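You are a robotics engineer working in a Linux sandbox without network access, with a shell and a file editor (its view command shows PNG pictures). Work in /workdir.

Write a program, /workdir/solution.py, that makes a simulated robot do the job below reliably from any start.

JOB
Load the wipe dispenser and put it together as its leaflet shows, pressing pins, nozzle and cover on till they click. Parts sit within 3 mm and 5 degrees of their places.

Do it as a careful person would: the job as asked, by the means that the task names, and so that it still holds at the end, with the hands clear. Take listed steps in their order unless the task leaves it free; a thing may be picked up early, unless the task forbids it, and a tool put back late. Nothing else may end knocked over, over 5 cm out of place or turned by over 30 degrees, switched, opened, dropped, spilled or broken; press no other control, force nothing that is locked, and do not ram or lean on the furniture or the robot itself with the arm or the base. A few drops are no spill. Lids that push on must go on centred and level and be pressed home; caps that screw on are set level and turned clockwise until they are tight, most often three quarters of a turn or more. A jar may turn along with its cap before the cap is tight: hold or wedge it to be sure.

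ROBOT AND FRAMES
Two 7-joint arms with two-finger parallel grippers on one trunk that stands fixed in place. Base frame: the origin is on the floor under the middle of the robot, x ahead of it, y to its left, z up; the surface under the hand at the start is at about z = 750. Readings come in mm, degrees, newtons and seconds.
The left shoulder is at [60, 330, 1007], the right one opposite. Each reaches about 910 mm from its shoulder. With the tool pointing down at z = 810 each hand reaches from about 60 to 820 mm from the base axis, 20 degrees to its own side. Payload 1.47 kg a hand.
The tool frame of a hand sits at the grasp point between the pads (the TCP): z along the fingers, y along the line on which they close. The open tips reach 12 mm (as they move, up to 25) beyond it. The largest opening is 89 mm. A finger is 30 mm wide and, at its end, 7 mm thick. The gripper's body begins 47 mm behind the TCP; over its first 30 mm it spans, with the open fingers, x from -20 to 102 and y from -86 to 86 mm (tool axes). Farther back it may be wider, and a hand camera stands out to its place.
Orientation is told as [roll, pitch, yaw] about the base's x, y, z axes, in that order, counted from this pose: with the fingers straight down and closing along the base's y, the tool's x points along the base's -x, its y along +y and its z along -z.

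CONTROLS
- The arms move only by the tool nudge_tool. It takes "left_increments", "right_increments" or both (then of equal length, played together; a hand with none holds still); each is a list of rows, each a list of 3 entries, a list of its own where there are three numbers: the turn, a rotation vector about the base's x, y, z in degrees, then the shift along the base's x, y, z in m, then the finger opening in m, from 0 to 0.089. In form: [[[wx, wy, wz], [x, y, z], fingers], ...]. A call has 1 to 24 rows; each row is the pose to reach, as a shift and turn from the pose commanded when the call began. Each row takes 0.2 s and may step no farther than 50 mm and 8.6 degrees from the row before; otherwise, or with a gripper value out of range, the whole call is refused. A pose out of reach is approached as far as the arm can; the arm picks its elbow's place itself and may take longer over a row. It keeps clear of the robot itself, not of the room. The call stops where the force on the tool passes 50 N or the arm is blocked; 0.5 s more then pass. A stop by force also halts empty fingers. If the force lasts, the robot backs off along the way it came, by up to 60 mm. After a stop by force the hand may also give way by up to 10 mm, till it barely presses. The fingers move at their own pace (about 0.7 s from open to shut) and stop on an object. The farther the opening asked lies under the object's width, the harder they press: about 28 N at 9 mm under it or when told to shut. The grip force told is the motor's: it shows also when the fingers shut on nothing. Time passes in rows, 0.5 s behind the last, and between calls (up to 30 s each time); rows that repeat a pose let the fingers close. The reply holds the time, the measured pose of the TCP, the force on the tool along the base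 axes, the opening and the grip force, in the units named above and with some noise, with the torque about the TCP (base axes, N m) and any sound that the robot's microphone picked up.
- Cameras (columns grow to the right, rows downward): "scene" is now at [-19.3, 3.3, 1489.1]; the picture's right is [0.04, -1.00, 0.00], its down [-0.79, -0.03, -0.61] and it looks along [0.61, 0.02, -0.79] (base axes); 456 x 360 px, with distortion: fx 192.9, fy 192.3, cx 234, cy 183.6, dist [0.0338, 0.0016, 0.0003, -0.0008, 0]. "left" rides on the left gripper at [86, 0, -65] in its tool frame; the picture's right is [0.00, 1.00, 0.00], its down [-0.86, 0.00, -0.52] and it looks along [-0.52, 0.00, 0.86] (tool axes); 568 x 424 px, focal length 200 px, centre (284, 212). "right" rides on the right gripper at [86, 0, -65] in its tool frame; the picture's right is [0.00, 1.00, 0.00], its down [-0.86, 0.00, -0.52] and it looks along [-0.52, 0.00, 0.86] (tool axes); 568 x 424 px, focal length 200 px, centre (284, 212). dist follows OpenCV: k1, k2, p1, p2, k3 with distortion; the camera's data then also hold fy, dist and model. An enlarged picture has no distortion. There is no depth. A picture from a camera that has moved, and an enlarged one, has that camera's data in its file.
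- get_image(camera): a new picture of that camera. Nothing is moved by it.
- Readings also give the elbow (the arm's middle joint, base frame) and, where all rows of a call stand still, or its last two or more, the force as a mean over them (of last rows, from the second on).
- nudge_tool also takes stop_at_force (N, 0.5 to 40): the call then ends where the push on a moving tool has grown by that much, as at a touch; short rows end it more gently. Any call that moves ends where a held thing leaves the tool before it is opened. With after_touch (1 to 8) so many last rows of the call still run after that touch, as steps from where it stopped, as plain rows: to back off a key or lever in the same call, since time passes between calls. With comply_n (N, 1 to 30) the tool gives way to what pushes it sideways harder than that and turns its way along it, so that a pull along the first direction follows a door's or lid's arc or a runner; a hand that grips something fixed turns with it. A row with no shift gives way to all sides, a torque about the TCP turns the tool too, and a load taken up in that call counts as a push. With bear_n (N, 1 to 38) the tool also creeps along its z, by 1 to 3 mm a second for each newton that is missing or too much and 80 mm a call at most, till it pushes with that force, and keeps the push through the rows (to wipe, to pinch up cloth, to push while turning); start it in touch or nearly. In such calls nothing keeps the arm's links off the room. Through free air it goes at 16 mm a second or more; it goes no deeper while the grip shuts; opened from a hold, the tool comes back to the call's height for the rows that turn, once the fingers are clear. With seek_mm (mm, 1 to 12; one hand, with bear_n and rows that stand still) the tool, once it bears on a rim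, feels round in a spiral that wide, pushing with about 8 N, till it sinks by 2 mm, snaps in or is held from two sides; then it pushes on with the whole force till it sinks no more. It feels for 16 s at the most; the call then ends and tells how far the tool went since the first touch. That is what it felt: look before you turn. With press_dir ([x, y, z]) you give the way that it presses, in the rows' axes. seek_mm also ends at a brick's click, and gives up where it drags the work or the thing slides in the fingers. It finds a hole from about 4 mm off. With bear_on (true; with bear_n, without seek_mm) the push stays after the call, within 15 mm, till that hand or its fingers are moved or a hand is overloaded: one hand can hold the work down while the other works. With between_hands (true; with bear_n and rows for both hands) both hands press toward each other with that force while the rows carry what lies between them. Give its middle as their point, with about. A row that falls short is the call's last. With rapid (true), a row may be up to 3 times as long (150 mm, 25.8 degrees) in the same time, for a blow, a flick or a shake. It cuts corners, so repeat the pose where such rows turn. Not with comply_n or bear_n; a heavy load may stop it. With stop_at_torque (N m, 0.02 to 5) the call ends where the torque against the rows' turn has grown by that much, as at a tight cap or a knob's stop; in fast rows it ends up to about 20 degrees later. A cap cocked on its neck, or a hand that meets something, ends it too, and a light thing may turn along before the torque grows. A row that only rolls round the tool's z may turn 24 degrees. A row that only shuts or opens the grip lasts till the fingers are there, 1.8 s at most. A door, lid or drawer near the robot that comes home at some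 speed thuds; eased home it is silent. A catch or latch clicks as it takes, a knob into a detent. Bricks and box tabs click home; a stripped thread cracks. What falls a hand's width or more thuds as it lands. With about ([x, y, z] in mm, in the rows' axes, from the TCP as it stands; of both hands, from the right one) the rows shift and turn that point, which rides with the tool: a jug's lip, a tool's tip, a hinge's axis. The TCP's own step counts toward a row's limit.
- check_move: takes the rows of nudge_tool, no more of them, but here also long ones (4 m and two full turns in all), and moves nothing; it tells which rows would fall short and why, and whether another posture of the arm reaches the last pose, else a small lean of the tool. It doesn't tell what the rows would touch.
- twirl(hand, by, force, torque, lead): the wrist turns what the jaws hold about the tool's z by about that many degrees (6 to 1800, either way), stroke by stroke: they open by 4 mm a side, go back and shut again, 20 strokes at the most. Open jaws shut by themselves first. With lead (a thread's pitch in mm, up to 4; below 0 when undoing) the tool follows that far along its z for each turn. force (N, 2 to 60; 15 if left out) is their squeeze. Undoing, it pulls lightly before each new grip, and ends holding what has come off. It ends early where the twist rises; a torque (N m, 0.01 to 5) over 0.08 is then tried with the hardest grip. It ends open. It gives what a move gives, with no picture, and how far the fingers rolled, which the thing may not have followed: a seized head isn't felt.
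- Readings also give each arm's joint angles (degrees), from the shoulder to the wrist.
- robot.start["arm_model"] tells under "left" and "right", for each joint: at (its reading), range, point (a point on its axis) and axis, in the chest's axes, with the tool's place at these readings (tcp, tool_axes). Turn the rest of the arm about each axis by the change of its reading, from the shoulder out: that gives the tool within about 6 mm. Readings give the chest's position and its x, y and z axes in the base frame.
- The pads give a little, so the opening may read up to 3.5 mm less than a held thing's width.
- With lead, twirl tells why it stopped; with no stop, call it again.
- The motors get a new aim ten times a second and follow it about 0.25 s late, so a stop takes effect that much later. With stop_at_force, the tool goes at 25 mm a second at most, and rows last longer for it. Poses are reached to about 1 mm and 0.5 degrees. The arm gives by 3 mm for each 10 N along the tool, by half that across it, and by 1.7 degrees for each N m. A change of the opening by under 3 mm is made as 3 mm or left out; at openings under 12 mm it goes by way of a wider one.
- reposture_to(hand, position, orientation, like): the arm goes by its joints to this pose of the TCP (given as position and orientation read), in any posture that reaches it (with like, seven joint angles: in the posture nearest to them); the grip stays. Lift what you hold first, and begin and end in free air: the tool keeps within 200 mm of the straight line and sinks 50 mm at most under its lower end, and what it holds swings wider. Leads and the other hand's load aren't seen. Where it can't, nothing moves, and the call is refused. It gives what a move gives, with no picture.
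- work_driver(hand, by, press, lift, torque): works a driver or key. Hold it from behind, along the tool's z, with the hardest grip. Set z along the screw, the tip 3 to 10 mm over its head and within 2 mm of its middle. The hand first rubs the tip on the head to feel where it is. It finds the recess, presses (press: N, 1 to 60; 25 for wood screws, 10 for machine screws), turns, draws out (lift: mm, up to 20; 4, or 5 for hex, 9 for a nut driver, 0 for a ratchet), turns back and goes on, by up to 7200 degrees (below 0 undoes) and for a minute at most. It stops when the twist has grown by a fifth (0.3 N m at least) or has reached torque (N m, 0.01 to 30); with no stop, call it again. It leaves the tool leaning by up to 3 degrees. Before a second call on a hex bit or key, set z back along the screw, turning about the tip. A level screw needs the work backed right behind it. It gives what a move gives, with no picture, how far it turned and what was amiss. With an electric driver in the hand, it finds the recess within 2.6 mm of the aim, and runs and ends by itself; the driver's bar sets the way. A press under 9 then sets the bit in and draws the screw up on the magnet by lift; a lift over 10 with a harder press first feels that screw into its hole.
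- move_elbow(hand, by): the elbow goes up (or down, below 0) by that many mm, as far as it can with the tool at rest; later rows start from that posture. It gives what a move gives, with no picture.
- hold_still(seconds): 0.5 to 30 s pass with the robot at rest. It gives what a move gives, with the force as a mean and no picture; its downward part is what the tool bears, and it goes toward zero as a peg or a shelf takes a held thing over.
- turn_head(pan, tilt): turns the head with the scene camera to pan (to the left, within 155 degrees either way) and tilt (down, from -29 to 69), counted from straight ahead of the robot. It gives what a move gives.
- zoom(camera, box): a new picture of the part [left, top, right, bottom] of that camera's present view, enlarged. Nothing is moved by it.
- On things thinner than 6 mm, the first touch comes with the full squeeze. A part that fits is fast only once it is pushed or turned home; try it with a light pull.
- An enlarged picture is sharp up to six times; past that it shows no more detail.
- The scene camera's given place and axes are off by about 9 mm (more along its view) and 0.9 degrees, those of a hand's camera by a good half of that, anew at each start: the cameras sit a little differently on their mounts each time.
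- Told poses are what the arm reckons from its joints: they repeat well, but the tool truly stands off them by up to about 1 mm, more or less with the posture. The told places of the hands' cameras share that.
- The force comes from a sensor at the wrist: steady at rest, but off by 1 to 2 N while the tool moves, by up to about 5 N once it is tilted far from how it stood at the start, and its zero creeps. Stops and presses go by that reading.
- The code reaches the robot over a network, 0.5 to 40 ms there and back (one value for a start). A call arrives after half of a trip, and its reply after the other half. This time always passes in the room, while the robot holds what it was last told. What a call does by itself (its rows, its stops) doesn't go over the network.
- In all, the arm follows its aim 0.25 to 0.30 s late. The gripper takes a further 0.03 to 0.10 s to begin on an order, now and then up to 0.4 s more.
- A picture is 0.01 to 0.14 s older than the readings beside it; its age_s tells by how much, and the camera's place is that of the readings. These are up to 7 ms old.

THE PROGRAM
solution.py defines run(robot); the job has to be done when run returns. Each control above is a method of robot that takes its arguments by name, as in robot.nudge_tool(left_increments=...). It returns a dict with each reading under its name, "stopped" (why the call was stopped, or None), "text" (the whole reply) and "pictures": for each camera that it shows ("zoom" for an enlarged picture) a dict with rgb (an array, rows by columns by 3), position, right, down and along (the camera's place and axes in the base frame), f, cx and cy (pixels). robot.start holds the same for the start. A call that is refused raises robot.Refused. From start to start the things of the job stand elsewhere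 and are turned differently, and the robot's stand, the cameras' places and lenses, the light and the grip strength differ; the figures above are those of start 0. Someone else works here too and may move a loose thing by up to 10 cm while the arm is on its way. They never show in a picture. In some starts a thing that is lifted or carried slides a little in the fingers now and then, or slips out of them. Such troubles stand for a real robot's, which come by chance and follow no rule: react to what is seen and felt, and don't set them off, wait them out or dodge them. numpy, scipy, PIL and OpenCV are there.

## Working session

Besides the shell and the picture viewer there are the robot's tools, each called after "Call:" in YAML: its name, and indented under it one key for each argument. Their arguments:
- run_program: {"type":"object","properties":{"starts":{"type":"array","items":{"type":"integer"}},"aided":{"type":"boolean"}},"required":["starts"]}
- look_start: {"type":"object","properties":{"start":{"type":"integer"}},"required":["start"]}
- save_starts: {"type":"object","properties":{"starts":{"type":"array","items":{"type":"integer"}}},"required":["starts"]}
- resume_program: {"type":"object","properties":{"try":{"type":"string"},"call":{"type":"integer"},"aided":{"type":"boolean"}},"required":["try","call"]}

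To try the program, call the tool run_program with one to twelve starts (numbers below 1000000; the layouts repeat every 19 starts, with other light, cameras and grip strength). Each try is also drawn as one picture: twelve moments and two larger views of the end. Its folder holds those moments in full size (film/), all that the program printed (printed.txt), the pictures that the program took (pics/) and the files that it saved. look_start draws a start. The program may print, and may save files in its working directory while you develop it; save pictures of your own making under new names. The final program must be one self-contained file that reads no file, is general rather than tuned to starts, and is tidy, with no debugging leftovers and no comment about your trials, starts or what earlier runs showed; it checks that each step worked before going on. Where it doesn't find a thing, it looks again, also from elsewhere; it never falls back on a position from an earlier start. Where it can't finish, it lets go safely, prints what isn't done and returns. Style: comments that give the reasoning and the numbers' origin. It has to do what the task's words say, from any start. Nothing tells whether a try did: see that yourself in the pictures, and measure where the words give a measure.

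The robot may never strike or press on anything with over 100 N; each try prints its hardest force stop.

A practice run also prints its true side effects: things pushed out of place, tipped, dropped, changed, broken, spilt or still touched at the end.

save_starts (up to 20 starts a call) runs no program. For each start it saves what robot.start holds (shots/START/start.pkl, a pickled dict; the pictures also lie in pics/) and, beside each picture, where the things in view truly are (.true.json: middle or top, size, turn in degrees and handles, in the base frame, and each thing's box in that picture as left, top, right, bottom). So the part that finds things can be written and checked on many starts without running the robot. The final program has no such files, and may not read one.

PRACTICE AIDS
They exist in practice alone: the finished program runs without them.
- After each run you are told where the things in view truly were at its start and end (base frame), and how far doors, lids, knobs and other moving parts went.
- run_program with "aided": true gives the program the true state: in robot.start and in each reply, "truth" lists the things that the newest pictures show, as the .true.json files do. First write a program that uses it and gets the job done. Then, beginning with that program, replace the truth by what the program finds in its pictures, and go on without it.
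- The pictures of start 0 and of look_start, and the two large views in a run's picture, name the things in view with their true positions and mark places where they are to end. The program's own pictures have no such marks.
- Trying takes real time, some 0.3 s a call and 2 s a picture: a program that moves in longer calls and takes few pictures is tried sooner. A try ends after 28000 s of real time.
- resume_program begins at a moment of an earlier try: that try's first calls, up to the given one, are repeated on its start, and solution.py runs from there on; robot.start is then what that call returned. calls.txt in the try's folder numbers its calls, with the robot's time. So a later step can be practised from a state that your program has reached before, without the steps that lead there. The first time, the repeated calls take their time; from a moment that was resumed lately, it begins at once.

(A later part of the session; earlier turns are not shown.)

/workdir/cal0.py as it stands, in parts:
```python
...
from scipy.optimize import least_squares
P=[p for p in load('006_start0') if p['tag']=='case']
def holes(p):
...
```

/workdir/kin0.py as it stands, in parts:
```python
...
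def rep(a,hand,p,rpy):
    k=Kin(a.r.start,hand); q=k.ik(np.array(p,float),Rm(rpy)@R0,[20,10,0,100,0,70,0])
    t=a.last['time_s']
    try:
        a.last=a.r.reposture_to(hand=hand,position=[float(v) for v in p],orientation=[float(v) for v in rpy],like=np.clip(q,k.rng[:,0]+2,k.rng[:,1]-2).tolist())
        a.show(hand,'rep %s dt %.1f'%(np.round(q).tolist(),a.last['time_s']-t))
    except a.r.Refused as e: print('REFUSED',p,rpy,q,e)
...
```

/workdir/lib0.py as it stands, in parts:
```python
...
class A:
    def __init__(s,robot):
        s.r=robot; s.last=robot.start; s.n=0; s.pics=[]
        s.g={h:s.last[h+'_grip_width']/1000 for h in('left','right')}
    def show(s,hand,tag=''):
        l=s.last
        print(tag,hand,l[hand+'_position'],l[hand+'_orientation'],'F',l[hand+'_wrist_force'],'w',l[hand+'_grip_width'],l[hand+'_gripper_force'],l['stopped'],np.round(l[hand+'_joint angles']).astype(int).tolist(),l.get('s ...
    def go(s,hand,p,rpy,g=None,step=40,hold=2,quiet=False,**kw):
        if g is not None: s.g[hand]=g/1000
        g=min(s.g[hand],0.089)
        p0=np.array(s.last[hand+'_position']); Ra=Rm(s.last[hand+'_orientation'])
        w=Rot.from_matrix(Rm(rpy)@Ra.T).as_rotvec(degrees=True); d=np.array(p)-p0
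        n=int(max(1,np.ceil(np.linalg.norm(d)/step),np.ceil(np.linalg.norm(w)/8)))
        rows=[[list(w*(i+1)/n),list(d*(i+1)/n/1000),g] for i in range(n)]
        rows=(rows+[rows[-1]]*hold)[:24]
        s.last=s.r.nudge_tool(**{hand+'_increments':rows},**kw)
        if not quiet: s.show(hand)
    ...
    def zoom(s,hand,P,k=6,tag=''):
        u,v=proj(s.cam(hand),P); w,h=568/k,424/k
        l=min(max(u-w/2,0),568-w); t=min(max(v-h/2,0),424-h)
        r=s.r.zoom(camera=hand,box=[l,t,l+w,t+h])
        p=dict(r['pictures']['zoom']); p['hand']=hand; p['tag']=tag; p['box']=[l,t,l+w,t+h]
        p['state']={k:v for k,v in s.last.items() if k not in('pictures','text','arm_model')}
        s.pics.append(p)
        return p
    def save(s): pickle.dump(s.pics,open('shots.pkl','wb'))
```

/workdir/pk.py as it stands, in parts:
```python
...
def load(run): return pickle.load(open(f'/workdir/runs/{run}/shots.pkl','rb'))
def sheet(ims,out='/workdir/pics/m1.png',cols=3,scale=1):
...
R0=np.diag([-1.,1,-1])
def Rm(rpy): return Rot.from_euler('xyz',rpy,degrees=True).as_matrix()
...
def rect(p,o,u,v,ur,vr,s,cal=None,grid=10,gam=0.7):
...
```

```bash
cd /workdir; grep -E "REF|grip" runs/007_start0/printed.txt | cut -c1-150; sed -e "s/006_start0/007_start0/; s/=='case'/=='caseL'/; s/cal_r0/cal_l0/" cal0.py > cal1.py; python3 cal1.py | head -4; python3 -c "
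from pk import *
P=load('007_start0')
g=lambda im:(255*(im/255.)**0.7).astype(np.uint8)
sheet([g(p['rgb'][::-1,::-1]) for p in P if p['tag'].endswith('under')][:],cols=3,scale=0.8)
print([p['tag'] for p in P])
"
```

```text
grip right [664.7, -278.2, 800.3] [0.2, -0.2, -53.0] F [-0.1, -0.3, 0.2] w 48.0 27.3 None [4, 37, 1, 93, -1, 50, -122] 
grip right [664.6, -278.4, 801.8] [0.1, 0.0, -52.8] F [0.1, -0.3, 0.1] w 64.5 0.0 None [4, 37, 2, 93, -1, 50, -122] 
grip right [398.3, -119.4, 798.2] [-0.1, -0.4, -89.7] F [0.4, -0.4, 2.6] w 27.5 27.4 None [29, 5, 3, 143, -1, 32, -58] 
grip right [398.5, -119.8, 797.6] [-0.2, 0.1, -90.2] F [-0.1, -0.2, 0.2] w 57.6 0.0 None [34, 5, -2, 144, 1, 32, -59] 
grip right [488.0, -284.7, 793.4] [0.1, 0.4, -90.0] F [0.1, -0.1, 0.0] w 48.0 27.7 None [6, 10, 0, 137, 1, 33, -85] 
grip right [487.7, -283.7, 794.2] [0.0, 0.0, -90.0] F [-0.2, -0.3, 0.2] w 67.5 0.1 None [20, 10, -13, 137, 4, 33, -87] 
7.57 7.54 7.47 7.45 7.56 7.49 7.49 7.5 7.55 7.47 7.51 7.47 7.59 7.52 7.6 7.57 7.52 7.47 7.55 7.51 7.59 7.55 7.51 7.52 7.57 7.4 7.54 7.28 
[0.09961571 0.19432208 0.02403294] [ 4.24000e-01  7.00000e-03 -1.33300e+00 -0.00000e+00  6.00789e+02
  1.01760e+01  8.35068e+02  2.90990e+01  7.52690e+01 -3.00000e-03]
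[[ 0.3  0.3 -0.   0.4  0.   0.3  0.   0.2]
['caseL', 'caseL', 'caseL', 'caseL', 'caseL', 'caseL', 'caseL', 'casetop', 'slot', 'slot', 'caseside', 'pad_top', 'pad_side', 'refill_top', 'refill_side', 'plate_top', 'plate_side', 'win_top', 'win_side', 'win_face', 'lid_top', 'lid_held', 'lid_under', 'lid_under', 'lid_under', 'nozzle_top', 'nozzle_held', 'nozzle_under', 'nozzle_under', 'nozzle_under', 'cover_top', 'cover_held', 'cover_under', 'cover_under', 'cover_under', 'pin_top', 'rack_top']
```

View /workdir/pics/m1.png

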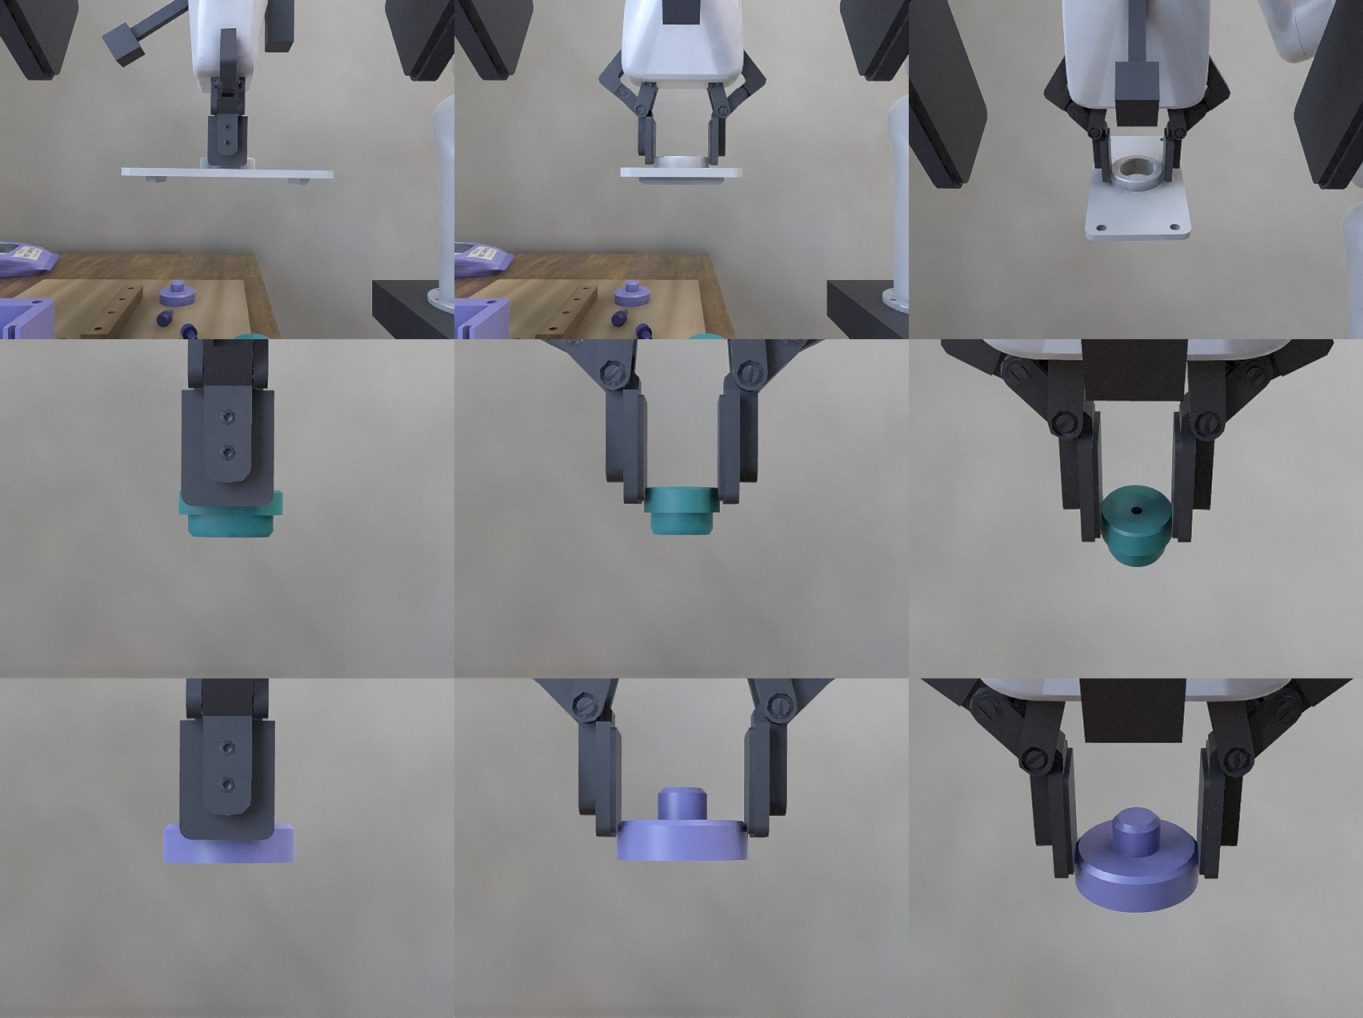

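```bash
cd /workdir; python3 -c "
from pk import *
P=load('007_start0'); cl=np.load('cal_l0.npy'); cr=np.load('cal_r0.npy')
T=lambda t:[p for p in P if p['tag']==t]
ims=[]
def side(p,ax,ur,vr,s):
    o=p['state']['right_position']; R=Rm(p['state']['right_orientation'])@R0
    return rect(p,o,R[:,ax],R[:,2],ur,vr,s,cl,grid=5)
a=side(T('lid_under')[0],0,(-95,95),(5,50),8)
b=np.hstack([side(T('lid_under')[1],1,(-60,60),(5,50),8),side(T('nozzle_under')[0],0,(-35,35),(5,50),8)])
c=np.hstack([side(T('cover_under')[1],1,(-45,45),(-5,40),8),side(T('nozzle_under')[1],1,(-50,50),(5,50),8)])
d=rect(T('casetop')[0],[600.8,10.2,835.07],[0,1,0],[1,0,0],(-95,95),(-48,48),8,cl,grid=5)
cv2.imwrite('pics/m1.png',np.vstack([a,b,c,d])[...,::-1])
"
```

```text
(no output)
```

View /workdir/pics/m1.png

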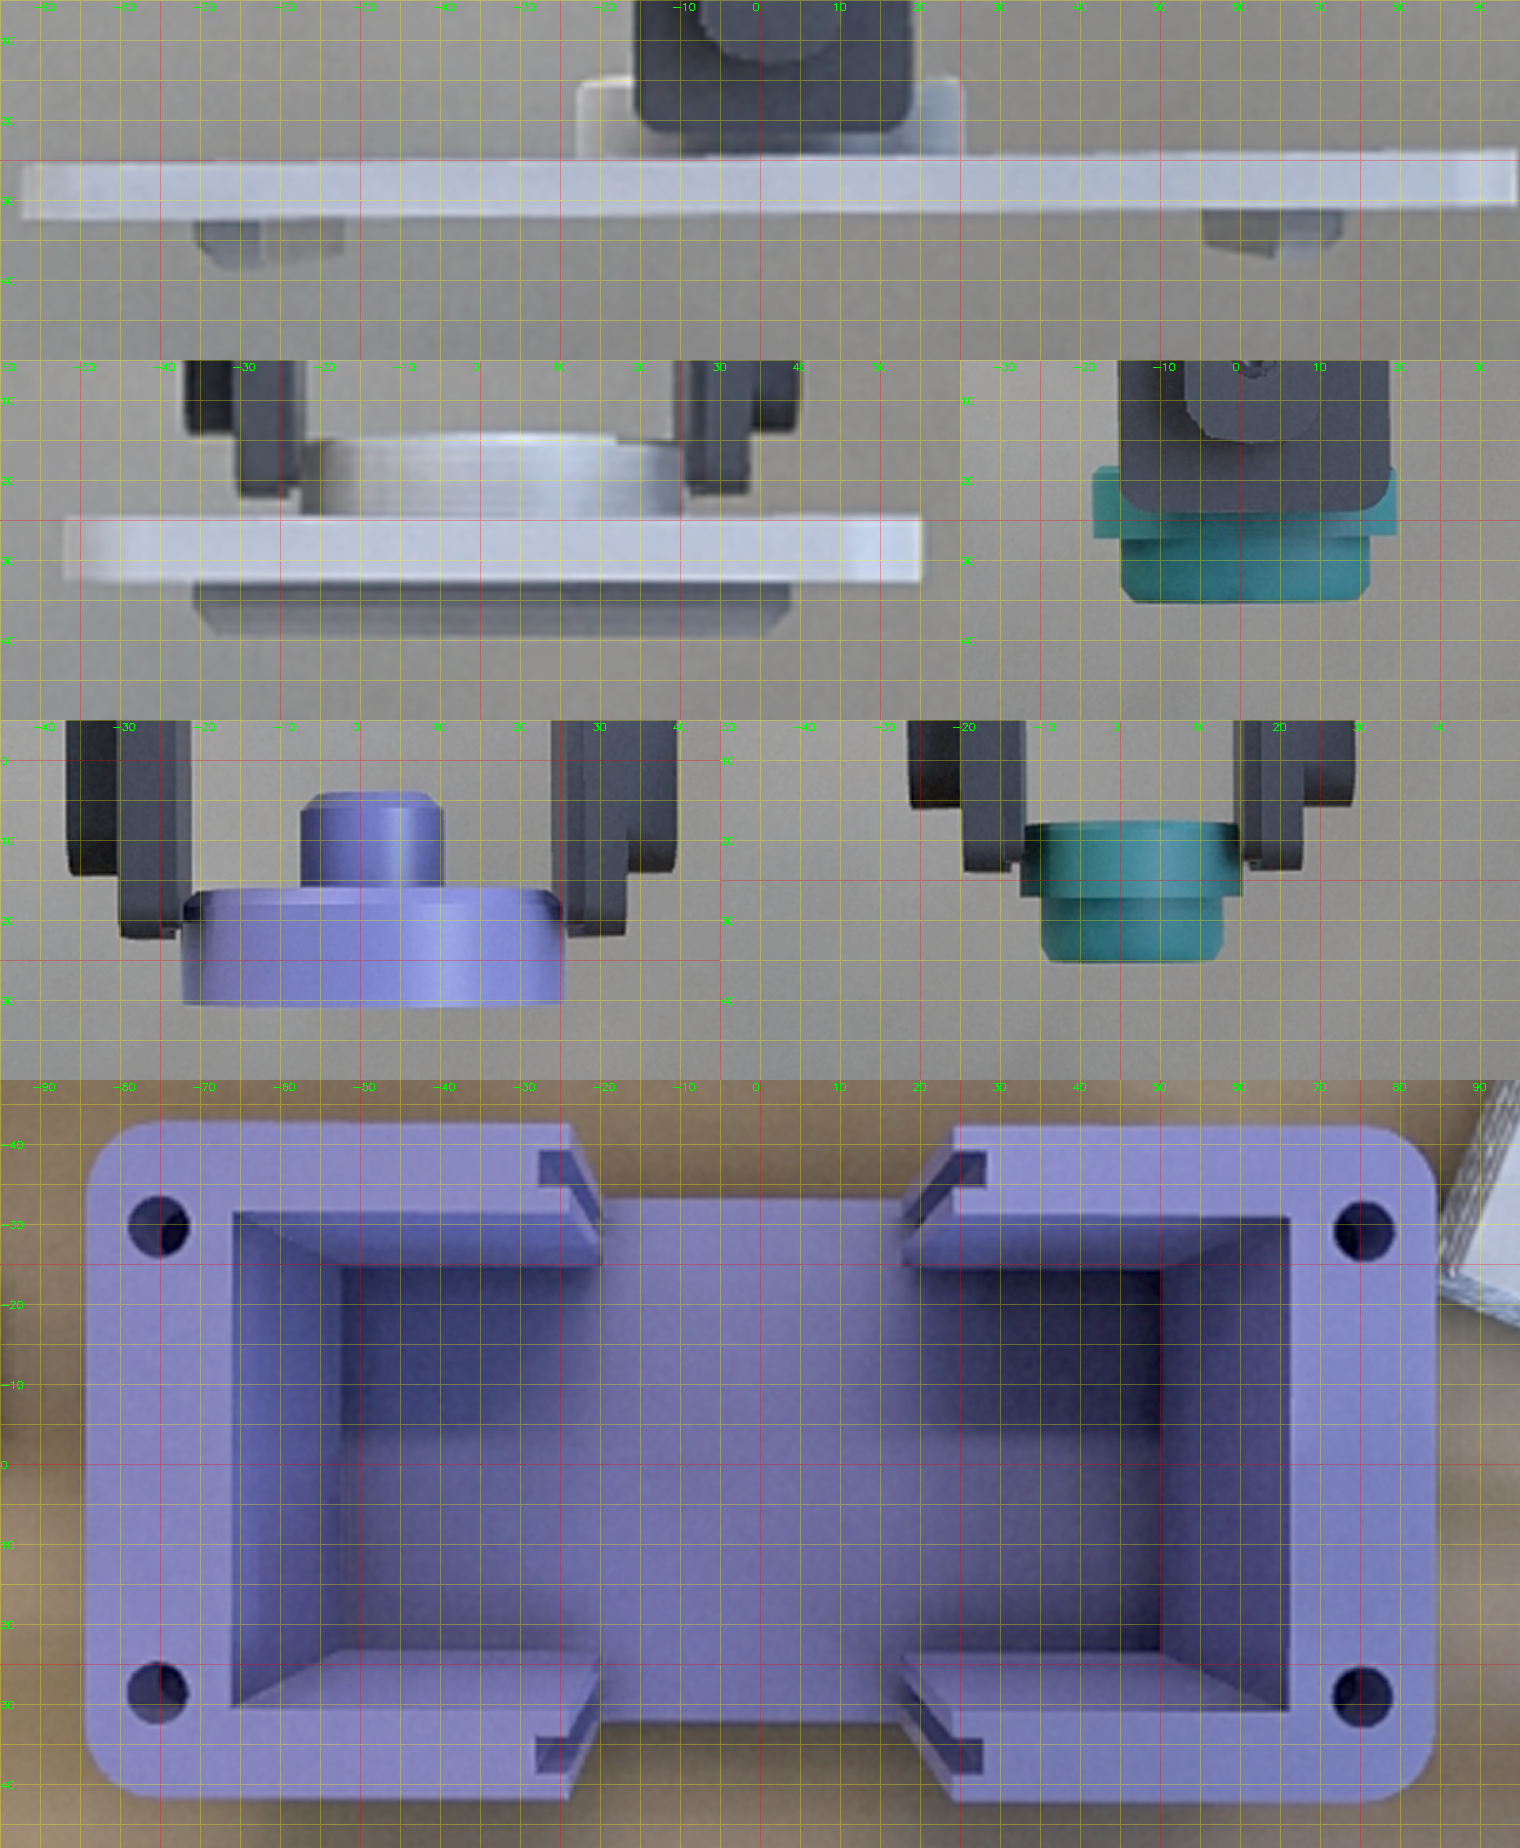

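```bash
cd /workdir; python3 -c "
from pk import *
P=load('007_start0'); cl=np.load('cal_l0.npy'); cr=np.load('cal_r0.npy')
T=lambda t:[p for p in P if p['tag']==t]
def top(t,o,yaw,ur,vr,s,c,grid=5):
    y=np.radians(yaw); return rect(T(t)[0],o,[np.cos(y),np.sin(y),0],[np.sin(y),-np.cos(y),0],ur,vr,s,c,grid=grid)
a=np.hstack([top('plate_top',[447.8,62.2,777],-80,(-70,70),(-36,36),5,cl),top('pad_top',[660.8,225.2,781],-90,(-70,70),(-36,36),5,cl)])
b=np.hstack([top('lid_top',[665,-279,774.8],127,(-90,90),(-45,45),5,cr),top('lid_top',[665,-279,784.8],127,(-25,25),(-22.5,22.5),10,cr)])
c=np.hstack([top('pin_top',[490,-206,770.8],165,(-20,20),(-15,15),12,cr),top('rack_top',[560,-215,779.8],-90,(-115,115),(-45,45),4,cr)])
d=np.hstack([rect(T('win_face')[0],[555.8,336,793],[1,0,0],[0,0,-1],(-35,35),(-35,35),6,cl,grid=5),rect(T('caseside')[0],[558.8,10,835],[0,1,0],[0,0,-1],(-40,30),(10,80),6,cl,grid=5),rect(T('plate_side')[0],[447.8-28,62,763],[0.1736,-0.985,0],[0,0,-1],(-70,0),(-50,2.5),8,cl,grid=5)])
cv2.imwrite('pics/m1.png',np.vstack([a,b,c,d])[...,::-1])
"
```

```text
(no output)
```

View /workdir/pics/m1.png

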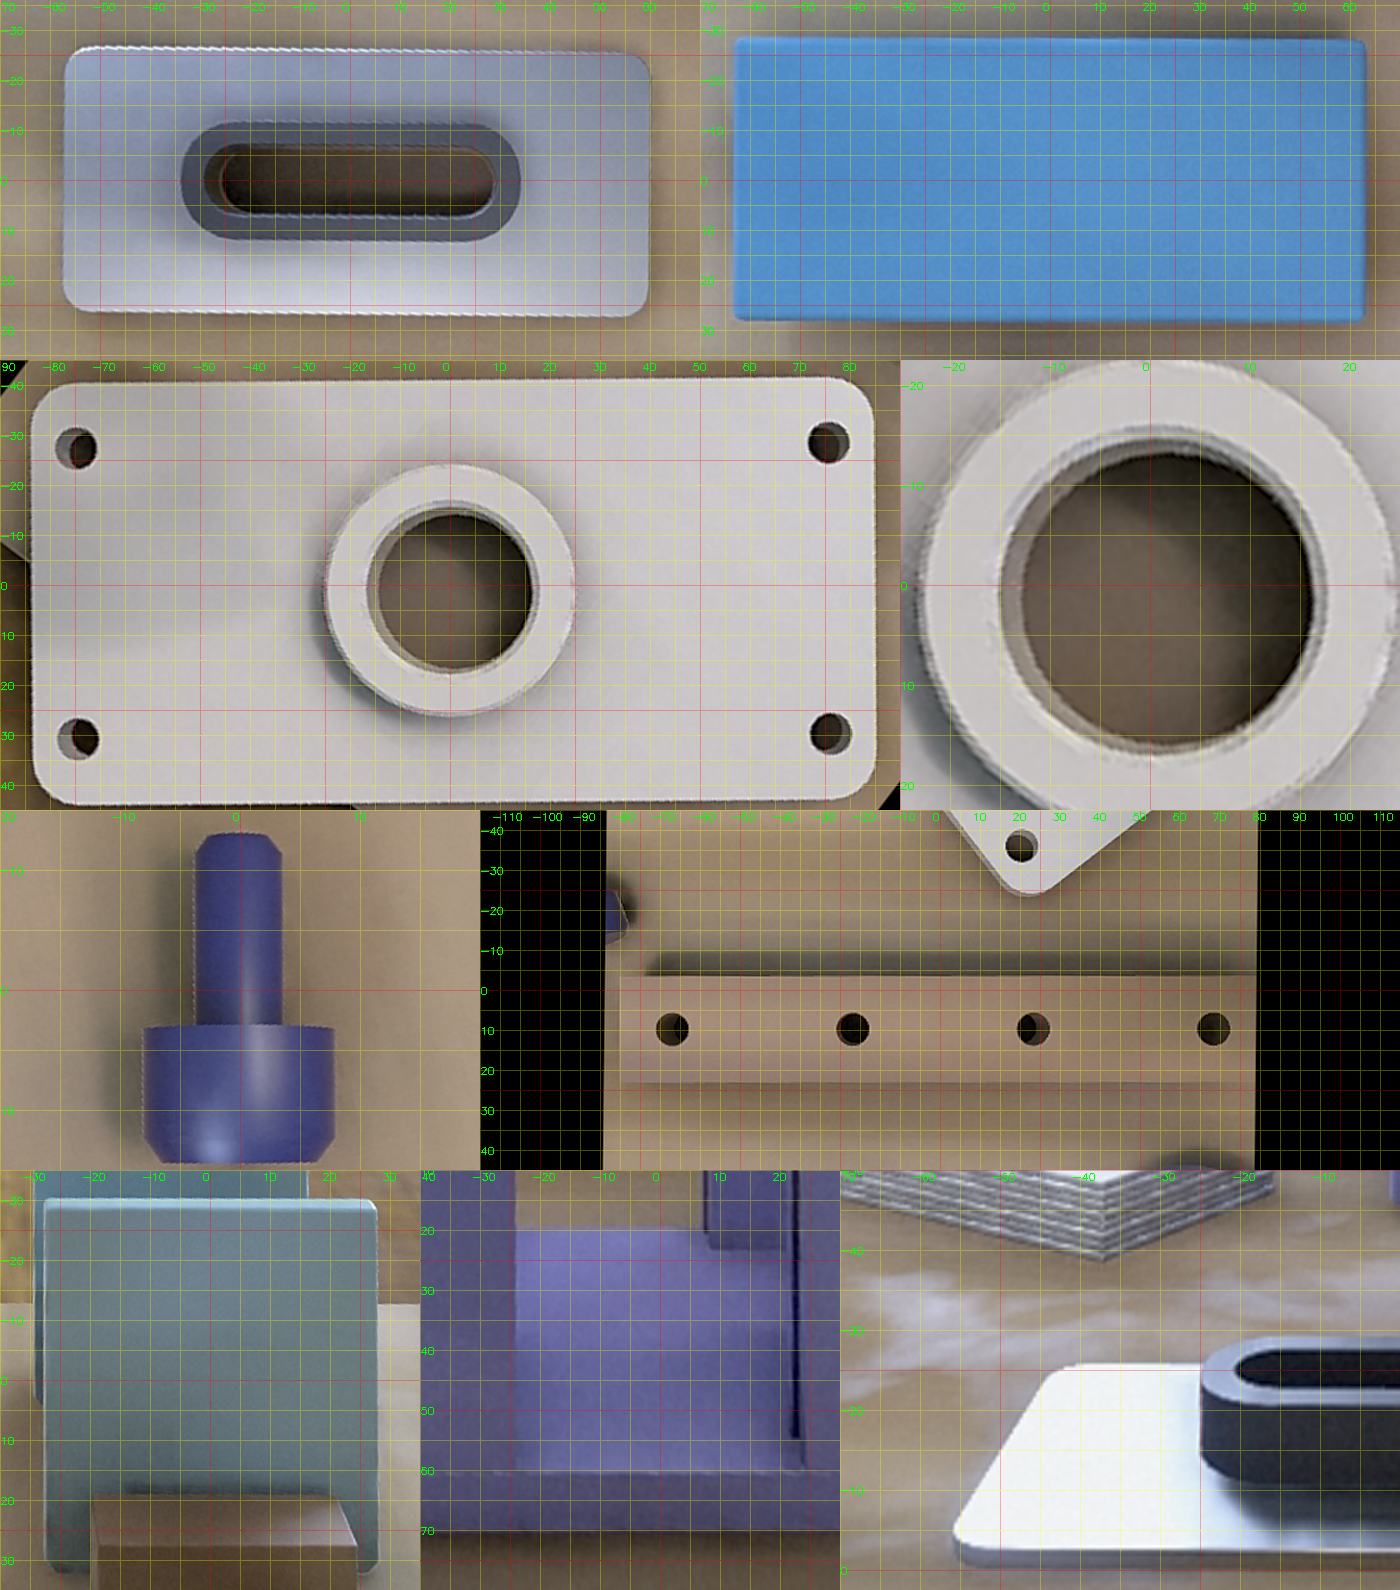

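```bash
cd /workdir; cat lib0.py kin0.py > solution.py; cat >> solution.py <<'EOF'
def reach(w): return np.sqrt(55**2-(w/2-9)**2)-29.7
def run(robot):
    a=A(robot)
    def rel(h,d,n=3,g=None,w=(0,0,0),tag='',**kw):
        if g is not None: a.g[h]=g/1000
        a.last=robot.nudge_tool(**{h+'_increments':[[list(w),[v/1000 for v in d],a.g[h]]]*n},**kw); l=a.last
        print(tag,l[h+'_position'],l[h+'_orientation'],l[h+'_wrist_force'],l[h+'_grip_width'],l[h+'_gripper_force'],(l['stopped'] or '')[:60])
    rep(a,'right',[400,-350,1000],[0,0,-90])
    rep(a,'left',[600,10,900],[0,0,90])
    rel('left',[0,0,0],tag='still')
    for i in range(5): rel('left',[0.3,0,0],tag='+x')
    for i in range(5): rel('left',[-0.3,0,0],tag='-x')
    for i in range(4): rel('left',[0,0.3,0],tag='+y')
    for i in range(4): rel('left',[0,0,-2],tag='-z')
    for i in range(3): rel('left',[0,0,0],w=[0.2,0,0],tag='rx')
    r=robot.zoom(camera='left',box=[100,50,500,150]); p=r['pictures']['zoom']; print(r['text'],p['rgb'].shape,p['f'],p['cx'],p['cy'],list(r))
    r=robot.zoom(camera='left',box=[100.5,50.5,150.5,250.3]); p=r['pictures']['zoom']; print(r['text'],p['rgb'].shape,p['f'],p['cx'],p['cy'])
    # case loose?
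    a.go('left',[600,115,900],[0,0,0+90],0); a.go('left',[600,115,840],[0,0,90],0,step=20)
    a.go('left',[600,100,840],[0,0,90],0,step=2,stop_at_force=12)
    a.go('left',[600,115,900],[0,0,90],75)
    for nm,P,yaw,w in (('pad',[660,225,772+22],90,57),('refill',[461,248,765+22],91,56)):
        a.go('left',[P[0],P[1],900],[0,0,yaw],72); a.go('left',P,[0,0,yaw],step=20)
        for g in (w,w-3,w-6,w-9): rel('left',[0,0,0],g=g,tag=nm)
        rel('left',[0,0,0],g=72); a.go('left',[P[0],P[1],900],[0,0,yaw])
    a.go('right',[398,-120,880],[0,0,-90],55); a.go('right',[398,-120,796.5],[0,0,-90],step=20)
    for g in (38,35): rel('right',[0,0,0],g=g,tag='nozzle')
    a.go('right',[398,-120,880],[0,0,-90],step=20)
    a.go('right',[665,-278.8,880],[0,0,-90]);a.go('right',[665,-278.8,822],[0,0,-90],step=15)
    a.zoom('right',[665,-278.8,785],3,'noz')
    a.go('right',[665,-278.8,800],[0,0,-90],step=2,stop_at_force=3)
    rel('right',[0,0,0],g=55); a.go('right',[665,-278.8,860],[0,0,-90]); a.zoom('right',[665,-278.8,785],4,'noz')
    a.go('right',[665,-278.8,826],[0,0,-90],0)
    a.go('right',[665,-278.8,800],[0,0,-90],step=2,stop_at_force=3)
    for i in range(7): rel('right',[0,0,-2],tag='press'); print([ (k,v) for k,v in a.last.items() if 'sound' in k or 'heard' in k])
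    print(a.last['text'][-300:])
    a.go('right',[665,-278.8,880],[0,0,-90],70); a.zoom('right',[665,-278.8,785],4,'noz')
    a.save()
EOF
```

```text
(no output)
```

Call:
run_program:
  starts: [0]
  aided: true

```text
start 0: the program ran to its end; ended at 94 s after 69 calls; force stops 0; side effects: none; picture: runs/008_start0/film.png
truly, at the start (base frame, mm): moisture pad middle [660.0, 225.0, 775.0], turned -90.0 degrees; wipe refill middle [567.0, 189.0, 770.0], turned 68.0 degrees; wipe refill middle [461.0, 248.0, 770.0], turned 91.0 degrees; weight plate middle [447.0, 62.0, 769.0], turned -80.0 degrees; side window middle [555.0, 376.0, 792.0], turned 0.0 degrees; side window middle [555.0, 336.0, 792.0], turned 0.0 degrees; dispenser lid middle [665.0, -280.0, 773.0], turned 127.0 degrees; corner pin middle [585.0, -122.0, 770.0], turned 21.0 degrees; corner pin middle [492.0, -208.0, 770.0], turned -105.0 degrees; corner pin middle [460.0, -155.0, 770.0], turned 113.0 degrees; corner pin middle [485.0, -95.0, 770.0], turned 27.0 degrees; nozzle middle [398.0, -121.0, 770.0], turned 172.0 degrees; nozzle cover middle [488.0, -286.0, 775.0], turned -179.0 degrees; dispenser case middle [600.0, 10.0, 798.0], turned -90.0 degrees; dispenser parts board middle [555.0, 10.0, 764.0], turned -90.0 degrees
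truly, at the end (base frame, mm): moisture pad middle [661.0, 225.0, 775.0], turned -90.0 degrees; wipe refill middle [567.0, 189.0, 770.0], turned 68.0 degrees; wipe refill middle [461.0, 248.0, 770.0], turned 91.0 degrees; weight plate middle [447.0, 62.0, 769.0], turned -80.0 degrees; side window middle [555.0, 375.0, 792.0], turned 0.0 degrees; side window middle [555.0, 335.0, 792.0], turned 0.0 degrees; dispenser lid middle [671.0, -280.0, 773.0], turned 127.0 degrees; corner pin middle [586.0, -124.0, 770.0], turned -69.0 degrees; corner pin middle [494.0, -208.0, 770.0], turned -15.0 degrees; corner pin middle [462.0, -154.0, 770.0], turned 23.0 degrees; corner pin middle [486.0, -97.0, 770.0], turned -63.0 degrees; nozzle middle [671.0, -280.0, 786.0], turned 169.0 degrees; nozzle cover middle [488.0, -286.0, 775.0], turned -179.0 degrees; wet wipe middle [829.0, -236.0, 759.0], its own corners [[840.0, -217.0, 756.0], [875.0, -194.0, 753.0], [780.0, -283.0, 772.0], [788.0, -295.0, 750.0]], 27% lying open; navy bottle middle [945.0, -316.0, 834.0], turned -86.0 degrees; navy bottle lid middle [945.0, -316.0, 922.0], turned to -0.0 degrees (shut 0.0, open 150.0)
truly, parts that move: navy bottle lid turns from 0 (shut) to 150 (open) degrees: -0 at the start, -0 to -0 on the way, -0 at the end
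, -0.2, -90.3] F [0.2, -0.2, 0.1] w 54.8 0.1 None [11, -7, 21, 140, 3, 47, -60] 
 right [398.4, -120.2, 796.2] [0.0, 0.3, -89.8] F [0.3, -0.4, 0.1] w 54.8 0.1 None [11, 5, 21, 144, -3, 31, -56] 
nozzle [398.4, -120.2, 796.2] [0.0, 0.3, -89.8] [0.3, -0.4, 0.1] 38.1 0.1 
nozzle [398.5, -120.2, 796.3] [0.0, 0.3, -89.8] [0.4, -0.3, 0.3] 36.1 2.3 
 right [398.1, -120.0, 880.0] [0.1, -0.2, -89.8] F [0.2, -0.3, -0.3] w 36.1 2.4 None [11, -7, 21, 140, 3, 47, -61] 
 right [664.5, -278.9, 879.4] [0.1, -0.1, -90.3] F [0.1, -0.2, 0.0] w 36.1 2.2 None [-2, 31, 9, 89, -5, 60, -82] 
 right [665.4, -278.8, 822.4] [-0.1, 0.0, -89.8] F [0.2, -0.5, 0.0] w 37.2 5.7 None [-2, 36, 8, 92, -6, 53, -82] 
 right [665.7, -278.6, 816.1] [-0.1, -0.1, -89.9] F [0.0, -0.1, 0.0] w 37.6 6.0 stopped in row 6 (right hand): the force on the tool changed by as much as was asked; the commanded pose now lies on the row's line, as far along as the tool got [-2, 36, 8, 92, -6, 52, -81] 
 [664.8, -278.6, 816.2] [-0.1, 0.0, -89.8] [0.0, -0.2, 0.1] 55.2 0.0 
 right [665.4, -279.0, 860.4] [-0.2, -0.1, -90.3] F [0.1, -0.4, 0.1] w 55.2 0.1 None [-2, 33, 9, 90, -6, 58, -81] 
 right [664.8, -278.6, 825.7] [0.5, 0.0, -89.8] F [0.0, -0.1, -0.2] w 0.0 17.1 None [-2, 35, 9, 93, -6, 52, -81] 
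 right [664.7, -278.9, 819.0] [0.2, 0.0, -89.8] F [0.4, -0.3, 0.8] w 0.0 16.9 stopped in row 5 (right hand): the force on the tool changed by as much as was asked; the commanded pose now lies on the row's line, as far along as the tool got [-2, 36, 9, 93, -6, 52, -81] 
press [665.1, -278.8, 819.0] [0.3, 0.0, -89.8] [-0.2, -0.4, 3.3] 0.0 17.1 
[]
press [665.9, -278.6, 818.8] [0.3, 0.0, -89.8] [-2.0, -0.7, 6.3] 0.0 17.1 
[]
press [666.0, -278.7, 818.8] [0.4, 0.0, -89.8] [-2.5, -0.8, 8.8] 0.0 16.7 
[]
press [666.3, -278.7, 818.7] [0.5, -0.1, -89.9] [-4.0, -0.8, 11.9] 0.0 17.0 
[]
press [667.0, -278.8, 818.6] [0.5, -0.1, -89.9] [-5.0, -1.0, 14.5] 0.0 17.3 
[]
press [667.3, -278.7, 818.6] [0.6, -0.1, -89.9] [-5.6, -1.0, 17.4] 0.0 16.6 
[]
press [667.8, -278.5, 818.5] [0.7, -0.1, -89.9] [-6.5, -1.2, 19.9] 0.0 17.0 
[]
joint angles: [-2.1, 36.1, 8.6, 92.2, -6.6, 51.6, -81.2]
right_elbow: [275.1, -329.9, 1213.1]
right joints allow a turn about the tool's z of: [290.0, -120.0]
chest position: [-0.3, 0.1, 1006.9]
chest axes: [[1.0, 0.0, 0.0006], [0.0, 1.0, -0.0002], [-0.0006, 0.0002, 1.0]]
head pan, tilt: [2.3, 52.2]
 right [661.9, -279.5, 866.0] [-0.3, 0.2, -89.9] F [0.0, -0.4, 0.1] w 69.5 0.1 None [-3, 32, 10, 90, -6, 58, -82]
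```

```bash
cd /workdir; head -46 runs/008_start0/printed.txt | cut -c1-190 | grep -v "^ left.*None"; grep -i -E "sound|click" runs/008_start0/printed.txt; python3 -c "
from pk import *
P=load('008_start0')
sheet([p['rgb'][::-1,::-1] for p in P],cols=3,scale=0.7)"
```

```text
rep [-3.0, -26.0, 0.0, 137.0, -0.0, 70.0, -93.0] dt 2.1 right [399.8, -350.6, 999.2] [-0.2, 0.2, -90.0] F [0.4, 0.1, -0.1] w 88.9 0.0 None [-2, -26, -1, 137, 0, 70, -93] 
rep [31.0, 34.0, 0.0, 81.0, 0.0, 65.0, -59.0] dt 2.4 left [600.3, 9.7, 899.3] [0.0, 0.0, 90.1] F [0.2, -0.4, 0.4] w 88.9 0.0 None [31, 34, -1, 80, 0, 65, -60] 
still [600.1, 9.8, 899.9] [-0.1, 0.0, 90.0] [0.0, -0.5, 0.4] 88.9 0.0 
+x [600.1, 9.8, 899.8] [-0.1, 0.0, 90.0] [-0.1, -0.4, 0.3] 88.9 0.0 
+x [600.9, 9.9, 899.7] [-0.1, 0.0, 90.0] [0.0, -0.2, 0.1] 88.9 0.2 
+x [600.9, 9.9, 899.7] [-0.1, 0.0, 90.0] [0.0, -0.2, 0.2] 88.9 0.0 
+x [600.8, 9.9, 899.7] [-0.1, 0.0, 90.0] [0.1, -0.3, 0.1] 88.9 0.1 
+x [600.9, 9.9, 899.7] [-0.1, 0.0, 90.0] [0.1, -0.2, 0.1] 88.9 0.0 
-x [600.9, 9.9, 899.7] [-0.1, 0.0, 90.0] [0.0, -0.3, 0.3] 88.9 0.0 
-x [600.9, 9.9, 899.7] [-0.1, 0.0, 90.0] [0.0, -0.3, 0.3] 88.9 0.0 
-x [600.9, 9.9, 899.7] [-0.1, 0.0, 90.0] [0.1, -0.1, 0.2] 88.9 0.2 
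-x [599.7, 9.8, 899.7] [-0.1, 0.0, 90.0] [0.1, -0.2, 0.0] 88.9 0.0 
-x [599.8, 9.8, 899.7] [-0.1, 0.0, 90.0] [0.2, 0.0, 0.0] 88.9 0.0 
+y [599.8, 9.8, 899.7] [-0.1, 0.0, 90.0] [0.1, -0.1, 0.0] 88.9 0.1 
+y [599.7, 10.9, 899.7] [-0.1, 0.0, 90.0] [-0.2, -0.2, 0.2] 88.9 0.0 
+y [599.7, 10.9, 899.6] [-0.1, 0.0, 90.0] [0.1, -0.2, 0.2] 88.9 0.0 
+y [599.7, 10.9, 899.7] [-0.1, 0.0, 90.0] [0.0, -0.2, 0.2] 88.9 0.0 
-z [599.8, 10.7, 897.6] [-0.1, 0.0, 90.0] [0.0, -0.2, -0.1] 88.9 0.0 
-z [599.9, 10.8, 895.8] [-0.1, 0.0, 90.0] [0.1, -0.2, 0.0] 88.9 0.2 
-z [599.9, 11.7, 893.7] [-0.1, 0.0, 90.0] [0.1, -0.3, 0.3] 88.9 0.0 
-z [600.2, 11.6, 891.8] [-0.1, 0.0, 90.0] [0.5, -0.4, 0.2] 88.9 0.0 
rx [600.2, 11.6, 891.8] [-0.1, 0.0, 90.0] [0.4, -0.4, 0.2] 88.9 0.1 
rx [600.3, 11.3, 891.9] [-0.1, -0.5, 90.0] [0.2, -0.5, 0.1] 88.9 0.1 
rx [600.3, 11.3, 892.0] [-0.1, -0.5, 90.0] [0.2, -0.4, 0.1] 88.9 0.2 
1.42 times; it has an f, cx and cy of its own (424, 568, 3) 283.7 261.3 301.0 ['stopped', 'text', '1.42 times; it has an f, cx and cy of its own', 'truth', 'pictures']
2.12 times; it has an f, cx and cy of its own (424, 568, 3) 423.9 602.7 342.7
pad [660.6, 225.8, 794.3] [0.0, 0.2, 90.0] [0.2, -0.3, -0.2] 56.8 1.0 
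pad [660.7, 225.8, 794.7] [0.0, 0.2, 90.0] [0.6, -0.2, 0.8] 54.8 2.8 
pad [660.6, 226.0, 795.1] [0.0, 0.2, 90.0] [-0.7, -0.1, 2.6] 53.2 5.8 
pad [660.7, 225.9, 795.3] [0.0, 0.2, 90.0] [0.5, -0.2, 2.6] 51.7 9.2 
 [660.8, 225.8, 794.4] [0.0, 0.2, 90.0] [0.3, -0.3, -0.1] 71.9 0.2 
refill [460.9, 247.7, 787.2] [0.1, -0.3, 91.0] [0.2, -0.6, 0.4] 56.1 0.4 
refill [461.0, 247.7, 787.3] [0.1, -0.3, 91.0] [-0.1, -0.5, 1.2] 56.1 6.6 
refill [460.9, 247.8, 787.4] [0.1, -0.3, 91.0] [-0.1, -0.3, 0.5] 56.1 16.0 
refill [460.9, 247.8, 787.4] [0.1, -0.3, 91.0] [0.1, -0.1, 0.3] 56.1 27.3 
 [460.9, 247.8, 787.4] [0.1, -0.3, 91.0] [-0.1, -0.1, 0.5] 71.9 0.0 
```

View /workdir/pics/m1.png

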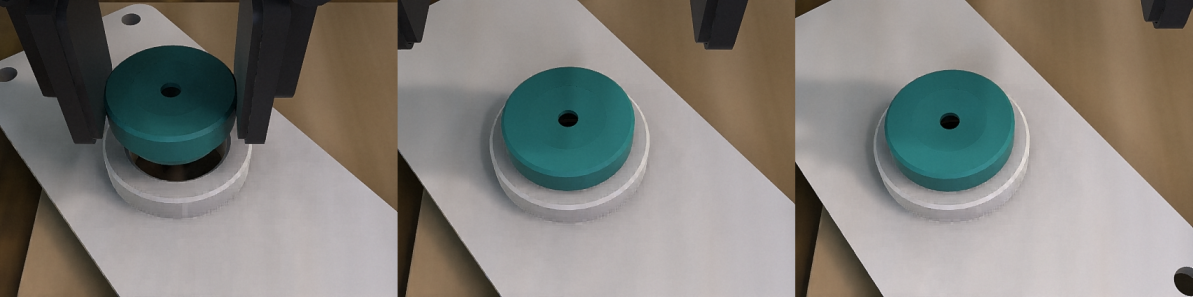

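```bash
cd /workdir; grep -n "^ left" runs/008_start0/printed.txt | head -4 | cut -c1-200; cat lib0.py kin0.py > solution.py; cat >> solution.py <<'EOF'
def run(robot):
    a=A(robot); h='left'; rng=np.random.default_rng(1)
    rep(a,'right',[400,-350,1000],[0,0,-90])
    rep(a,'left',[560,100,900],[0,0,90])
    cmd=[np.array([560,100,900.]),Rm([0,0,90])]
    def rows(ps,**kw):
        rr=[[Rot.from_matrix(R@cmd[1].T).as_rotvec(degrees=True).tolist(),((p-cmd[0])/1000).tolist(),a.g[h]] for p,R in ps]
        a.last=robot.nudge_tool(left_increments=rr,**kw); cmd[:]=ps[-1]
    def err(tag):
        l=a.last; e=np.array(l[h+'_position'])-cmd[0]; w=Rot.from_matrix(Rm(l[h+'_orientation'])@cmd[1].T).as_rotvec(degrees=True)
        print(tag,e.round(1),w.round(1),l[h+'_wrist_force'],(l['stopped'] or '')[:50])
    for mode,(dp,dw) in enumerate(((3,1.5),(1.5,0.8),(5,2.5))):
        for i in range(4):
            p=np.array([560,100,900.])+rng.uniform(-15,15,3); R=Rm([0,0,90]+rng.uniform(-2,2,3))
            o=(p+dp,Rot.from_rotvec([dw]*3,degrees=True).as_matrix()@R)
            rows([o,o,(p,R),(p,R),(p,R)]); err('diag%d'%mode)
            if i<2:
                rows([(p-[0,0,3*k],R) for k in (1,2,3,4,4,4)]); err('   down')
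    # press on the board
    rep(a,'left',[560,110,900],[0,0,90]); cmd[:]=[np.array([560,110,900.]),Rm([0,0,90])]
    a.g[h]=0.0
    rows([(np.array([530,130,z]),cmd[1]) for z in (870.,840,820,800,792,792,792)]); err('over')
    rows([(np.array([530,130,z]),cmd[1]) for z in (790.,788,786,784,782)],stop_at_force=2); a.show(h)
    for n in (15,38):
        t=a.last['time_s']; a.last=robot.nudge_tool(left_increments=[[[0,0,0],[0,0,0],0]]*8,bear_n=n); a.show(h,'bear'); print(a.last['time_s']-t,a.last['text'][-200:])
    a.last=robot.nudge_tool(left_increments=[[[0,0,0],[0,0,0.03],0]]*3); a.show(h,'up')
    a.go(h,[530,130,790],[0,0,90])
    a.last=robot.nudge_tool(left_increments=[[[0,0,0],[0,0,-0.002*k],0] for k in range(1,12)],stop_at_force=36); a.show(h,'saf')
    a.last=robot.nudge_tool(left_increments=[[[0,0,0],[0,0,0.03],0]]*3); a.show(h,'up')
    a.go(h,[530,130,790],[0,0,90])
    a.last=robot.nudge_tool(left_increments=[[[0,0,0],[0,0,-0.002*k],0] for k in (1,2,3,4,5,6,7,8,8,8)],comply_n=2); a.show(h,'comply')
    a.last=robot.nudge_tool(left_increments=[[[0,0,0],[0,0,0.03],0]]*3); a.show(h,'up')
    a.go(h,[530,130,950],[0,0,90]);  robot.get_image(camera='scene')
EOF
```

```text
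27: left [599.2, 114.4, 900.4] [-0.1, -0.1, 90.0] F [0.0, -0.8, 0.2] w 0.0 22.5 None [24, 24, -2, 96, 1, 60, -69] 
28: left [600.7, 116.1, 839.4] [0.3, 0.0, 90.0] F [-0.1, -0.4, -0.1] w 0.0 22.1 None [23, 29, -2, 99, 1, 52, -69] 
29: left [600.2, 102.3, 840.6] [0.3, -0.2, 90.1] F [0.1, 3.0, 1.0] w 0.0 22.2 None [24, 30, -1, 97, 1, 53, -68] 
30: left [600.1, 112.3, 899.7] [-0.2, 0.3, 90.1] F [0.5, -0.4, 0.5] w 74.4 0.1 None [23, 25, -1, 96, 1, 60, -68] 
```

Call:
run_program:
  starts: [0]
  aided: true

```text
start 0: the program ran to its end; ended at 55 s after 34 calls; force stops 1, the hardest at 50 N; side effects: none; picture: runs/009_start0/film.png
truly, at the start (base frame, mm): moisture pad middle [660.0, 225.0, 775.0], turned -90.0 degrees; wipe refill middle [567.0, 189.0, 770.0], turned 68.0 degrees; wipe refill middle [461.0, 248.0, 770.0], turned 91.0 degrees; weight plate middle [447.0, 62.0, 769.0], turned -80.0 degrees; side window middle [555.0, 376.0, 792.0], turned 0.0 degrees; side window middle [555.0, 336.0, 792.0], turned 0.0 degrees; dispenser lid middle [665.0, -280.0, 773.0], turned 127.0 degrees; corner pin middle [585.0, -122.0, 770.0], turned 21.0 degrees; corner pin middle [492.0, -208.0, 770.0], turned -105.0 degrees; corner pin middle [460.0, -155.0, 770.0], turned 113.0 degrees; corner pin middle [485.0, -95.0, 770.0], turned 27.0 degrees; nozzle middle [398.0, -121.0, 770.0], turned 172.0 degrees; nozzle cover middle [488.0, -286.0, 775.0], turned -179.0 degrees; dispenser case middle [600.0, 10.0, 798.0], turned -90.0 degrees; dispenser parts board middle [555.0, 10.0, 764.0], turned -90.0 degrees
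truly, at the end (base frame, mm): moisture pad middle [660.0, 225.0, 775.0], turned -90.0 degrees; wipe refill middle [562.0, 191.0, 770.0], turned 68.0 degrees; wipe refill middle [461.0, 248.0, 770.0], turned 91.0 degrees; weight plate middle [447.0, 62.0, 769.0], turned -80.0 degrees; side window middle [555.0, 375.0, 792.0], turned 0.0 degrees; side window middle [555.0, 335.0, 792.0], turned 0.0 degrees; dispenser lid middle [665.0, -280.0, 773.0], turned 127.0 degrees; corner pin middle [584.0, -120.0, 770.0], turned 111.0 degrees; corner pin middle [490.0, -207.0, 770.0], turned 165.0 degrees; corner pin middle [458.0, -156.0, 770.0], turned -157.0 degrees; corner pin middle [484.0, -93.0, 770.0], turned 117.0 degrees; nozzle middle [398.0, -121.0, 770.0], turned 172.0 degrees; nozzle cover middle [488.0, -286.0, 775.0], turned -179.0 degrees; dispenser case middle [600.0, 10.0, 798.0], turned -90.0 degrees; dispenser parts board middle [555.0, 10.0, 764.0], turned -90.0 degrees; dispenser leaflet middle [821.0, 50.0, 883.0], turned -90.0 degrees
1  0.5 -0.2] [ 0.   0.  -0.1] [0.3, -0.6, 0.0] 
diag2 [-0.2  0.2 -0.2] [ 0.  -0.1 -0.1] [0.1, -0.6, 0.1] 
rep [24.0, 18.0, 0.0, 105.0, 0.0, 57.0, -66.0] dt 0.9 left [559.4, 110.4, 899.2] [-0.1, -0.1, 90.1] F [0.2, 0.1, 0.1] w 88.9 0.1 None [22, 18, 2, 105, -1, 57, -66] 
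over [ 0.3 -0.1 10.2] [ 0.3 -0.1  0.1] [-7.7, 2.7, 20.1] 
 left [530.0, 130.0, 802.3] [-0.1, -0.3, 90.1] F [-0.4, 0.4, 2.0] w 0.0 21.8 stopped in row 2 (left hand): the force on the tool changed by as much as was asked; the commanded pose now lies on the row's line, as far along as the tool got [22, 21, 2, 119, -2, 40, -66] 
bear left [530.1, 130.1, 802.3] [-0.1, -0.1, 90.2] F [-7.4, 2.7, 16.4] w 0.0 22.1 None [21, 21, 2, 119, -1, 40, -66] 
2.1999999999999957 
left joints allow a turn about the tool's z of: [150.0, -280.0]
chest position: [-0.2, -0.0, 1006.9]
chest axes: [[1.0, 0.0, 0.0005], [0.0, 1.0, 0.0], [-0.0005, 0.0, 1.0]]
head pan, tilt: [2.3, 52.2]
bear left [530.1, 129.9, 802.1] [-0.1, -0.5, 90.3] F [-17.6, 6.9, 37.7] w 0.0 21.9 None [22, 22, 2, 118, -2, 40, -65] 
2.200000000000003 ]
left joints allow a turn about the tool's z of: [150.0, -280.0]
chest position: [-0.9, 0.0, 1006.9]
chest axes: [[1.0, 0.0, 0.0011], [0.0, 1.0, 0.0], [-0.0011, 0.0, 1.0]]
head pan, tilt: [2.3, 52.2]
up left [530.0, 130.1, 813.0] [-0.1, 0.2, 90.1] F [0.3, -0.3, 0.1] w 0.0 22.9 None [21, 20, 2, 119, -1, 41, -66] 
 left [530.3, 130.0, 802.4] [-0.1, 0.0, 90.1] F [0.1, -0.5, 0.8] w 0.0 22.2 stopped in row 3 (left hand): the force on the tool passed its limit at 50 N (the readings are from after the stop); the commanded pose is now the measured one [21, 21, 2, 119, -1, 40, -66] 
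saf left [530.3, 130.3, 802.4] [-0.1, 0.0, 90.2] F [-1.2, 0.4, 2.6] w 0.0 22.0 stopped in row 10 (left hand): the force on the tool changed by as much as was asked; the commanded pose now lies on the row's line, as far along as the tool got [21, 21, 2, 119, -1, 40, -66] 
up left [530.6, 130.4, 832.3] [-0.2, 0.1, 90.2] F [0.3, -0.4, 0.6] w 0.0 22.7 None [20, 18, 3, 118, -1, 44, -66] 
 left [534.8, 127.1, 802.3] [-0.7, 0.2, 90.2] F [-1.5, -0.5, 20.6] w 0.0 22.3 None [20, 22, 3, 118, -2, 40, -65] 
comply left [528.9, 129.3, 802.0] [4.0, -3.8, 90.0] F [2.6, -1.0, 11.6] w 0.0 23.0 None [22, 24, 2, 113, -4, 48, -64] 
up left [524.6, 131.2, 823.7] [4.9, -3.9, 90.0] F [-0.1, -0.1, 0.4] w 0.0 22.9 None [21, 22, 2, 113, -3, 52, -64] 
 left [529.8, 129.7, 950.7] [0.1, -0.1, 90.1] F [0.2, -0.5, 0.1] w 0.0 22.8 None [20, 9, 4, 109, -1, 62, -66]
```

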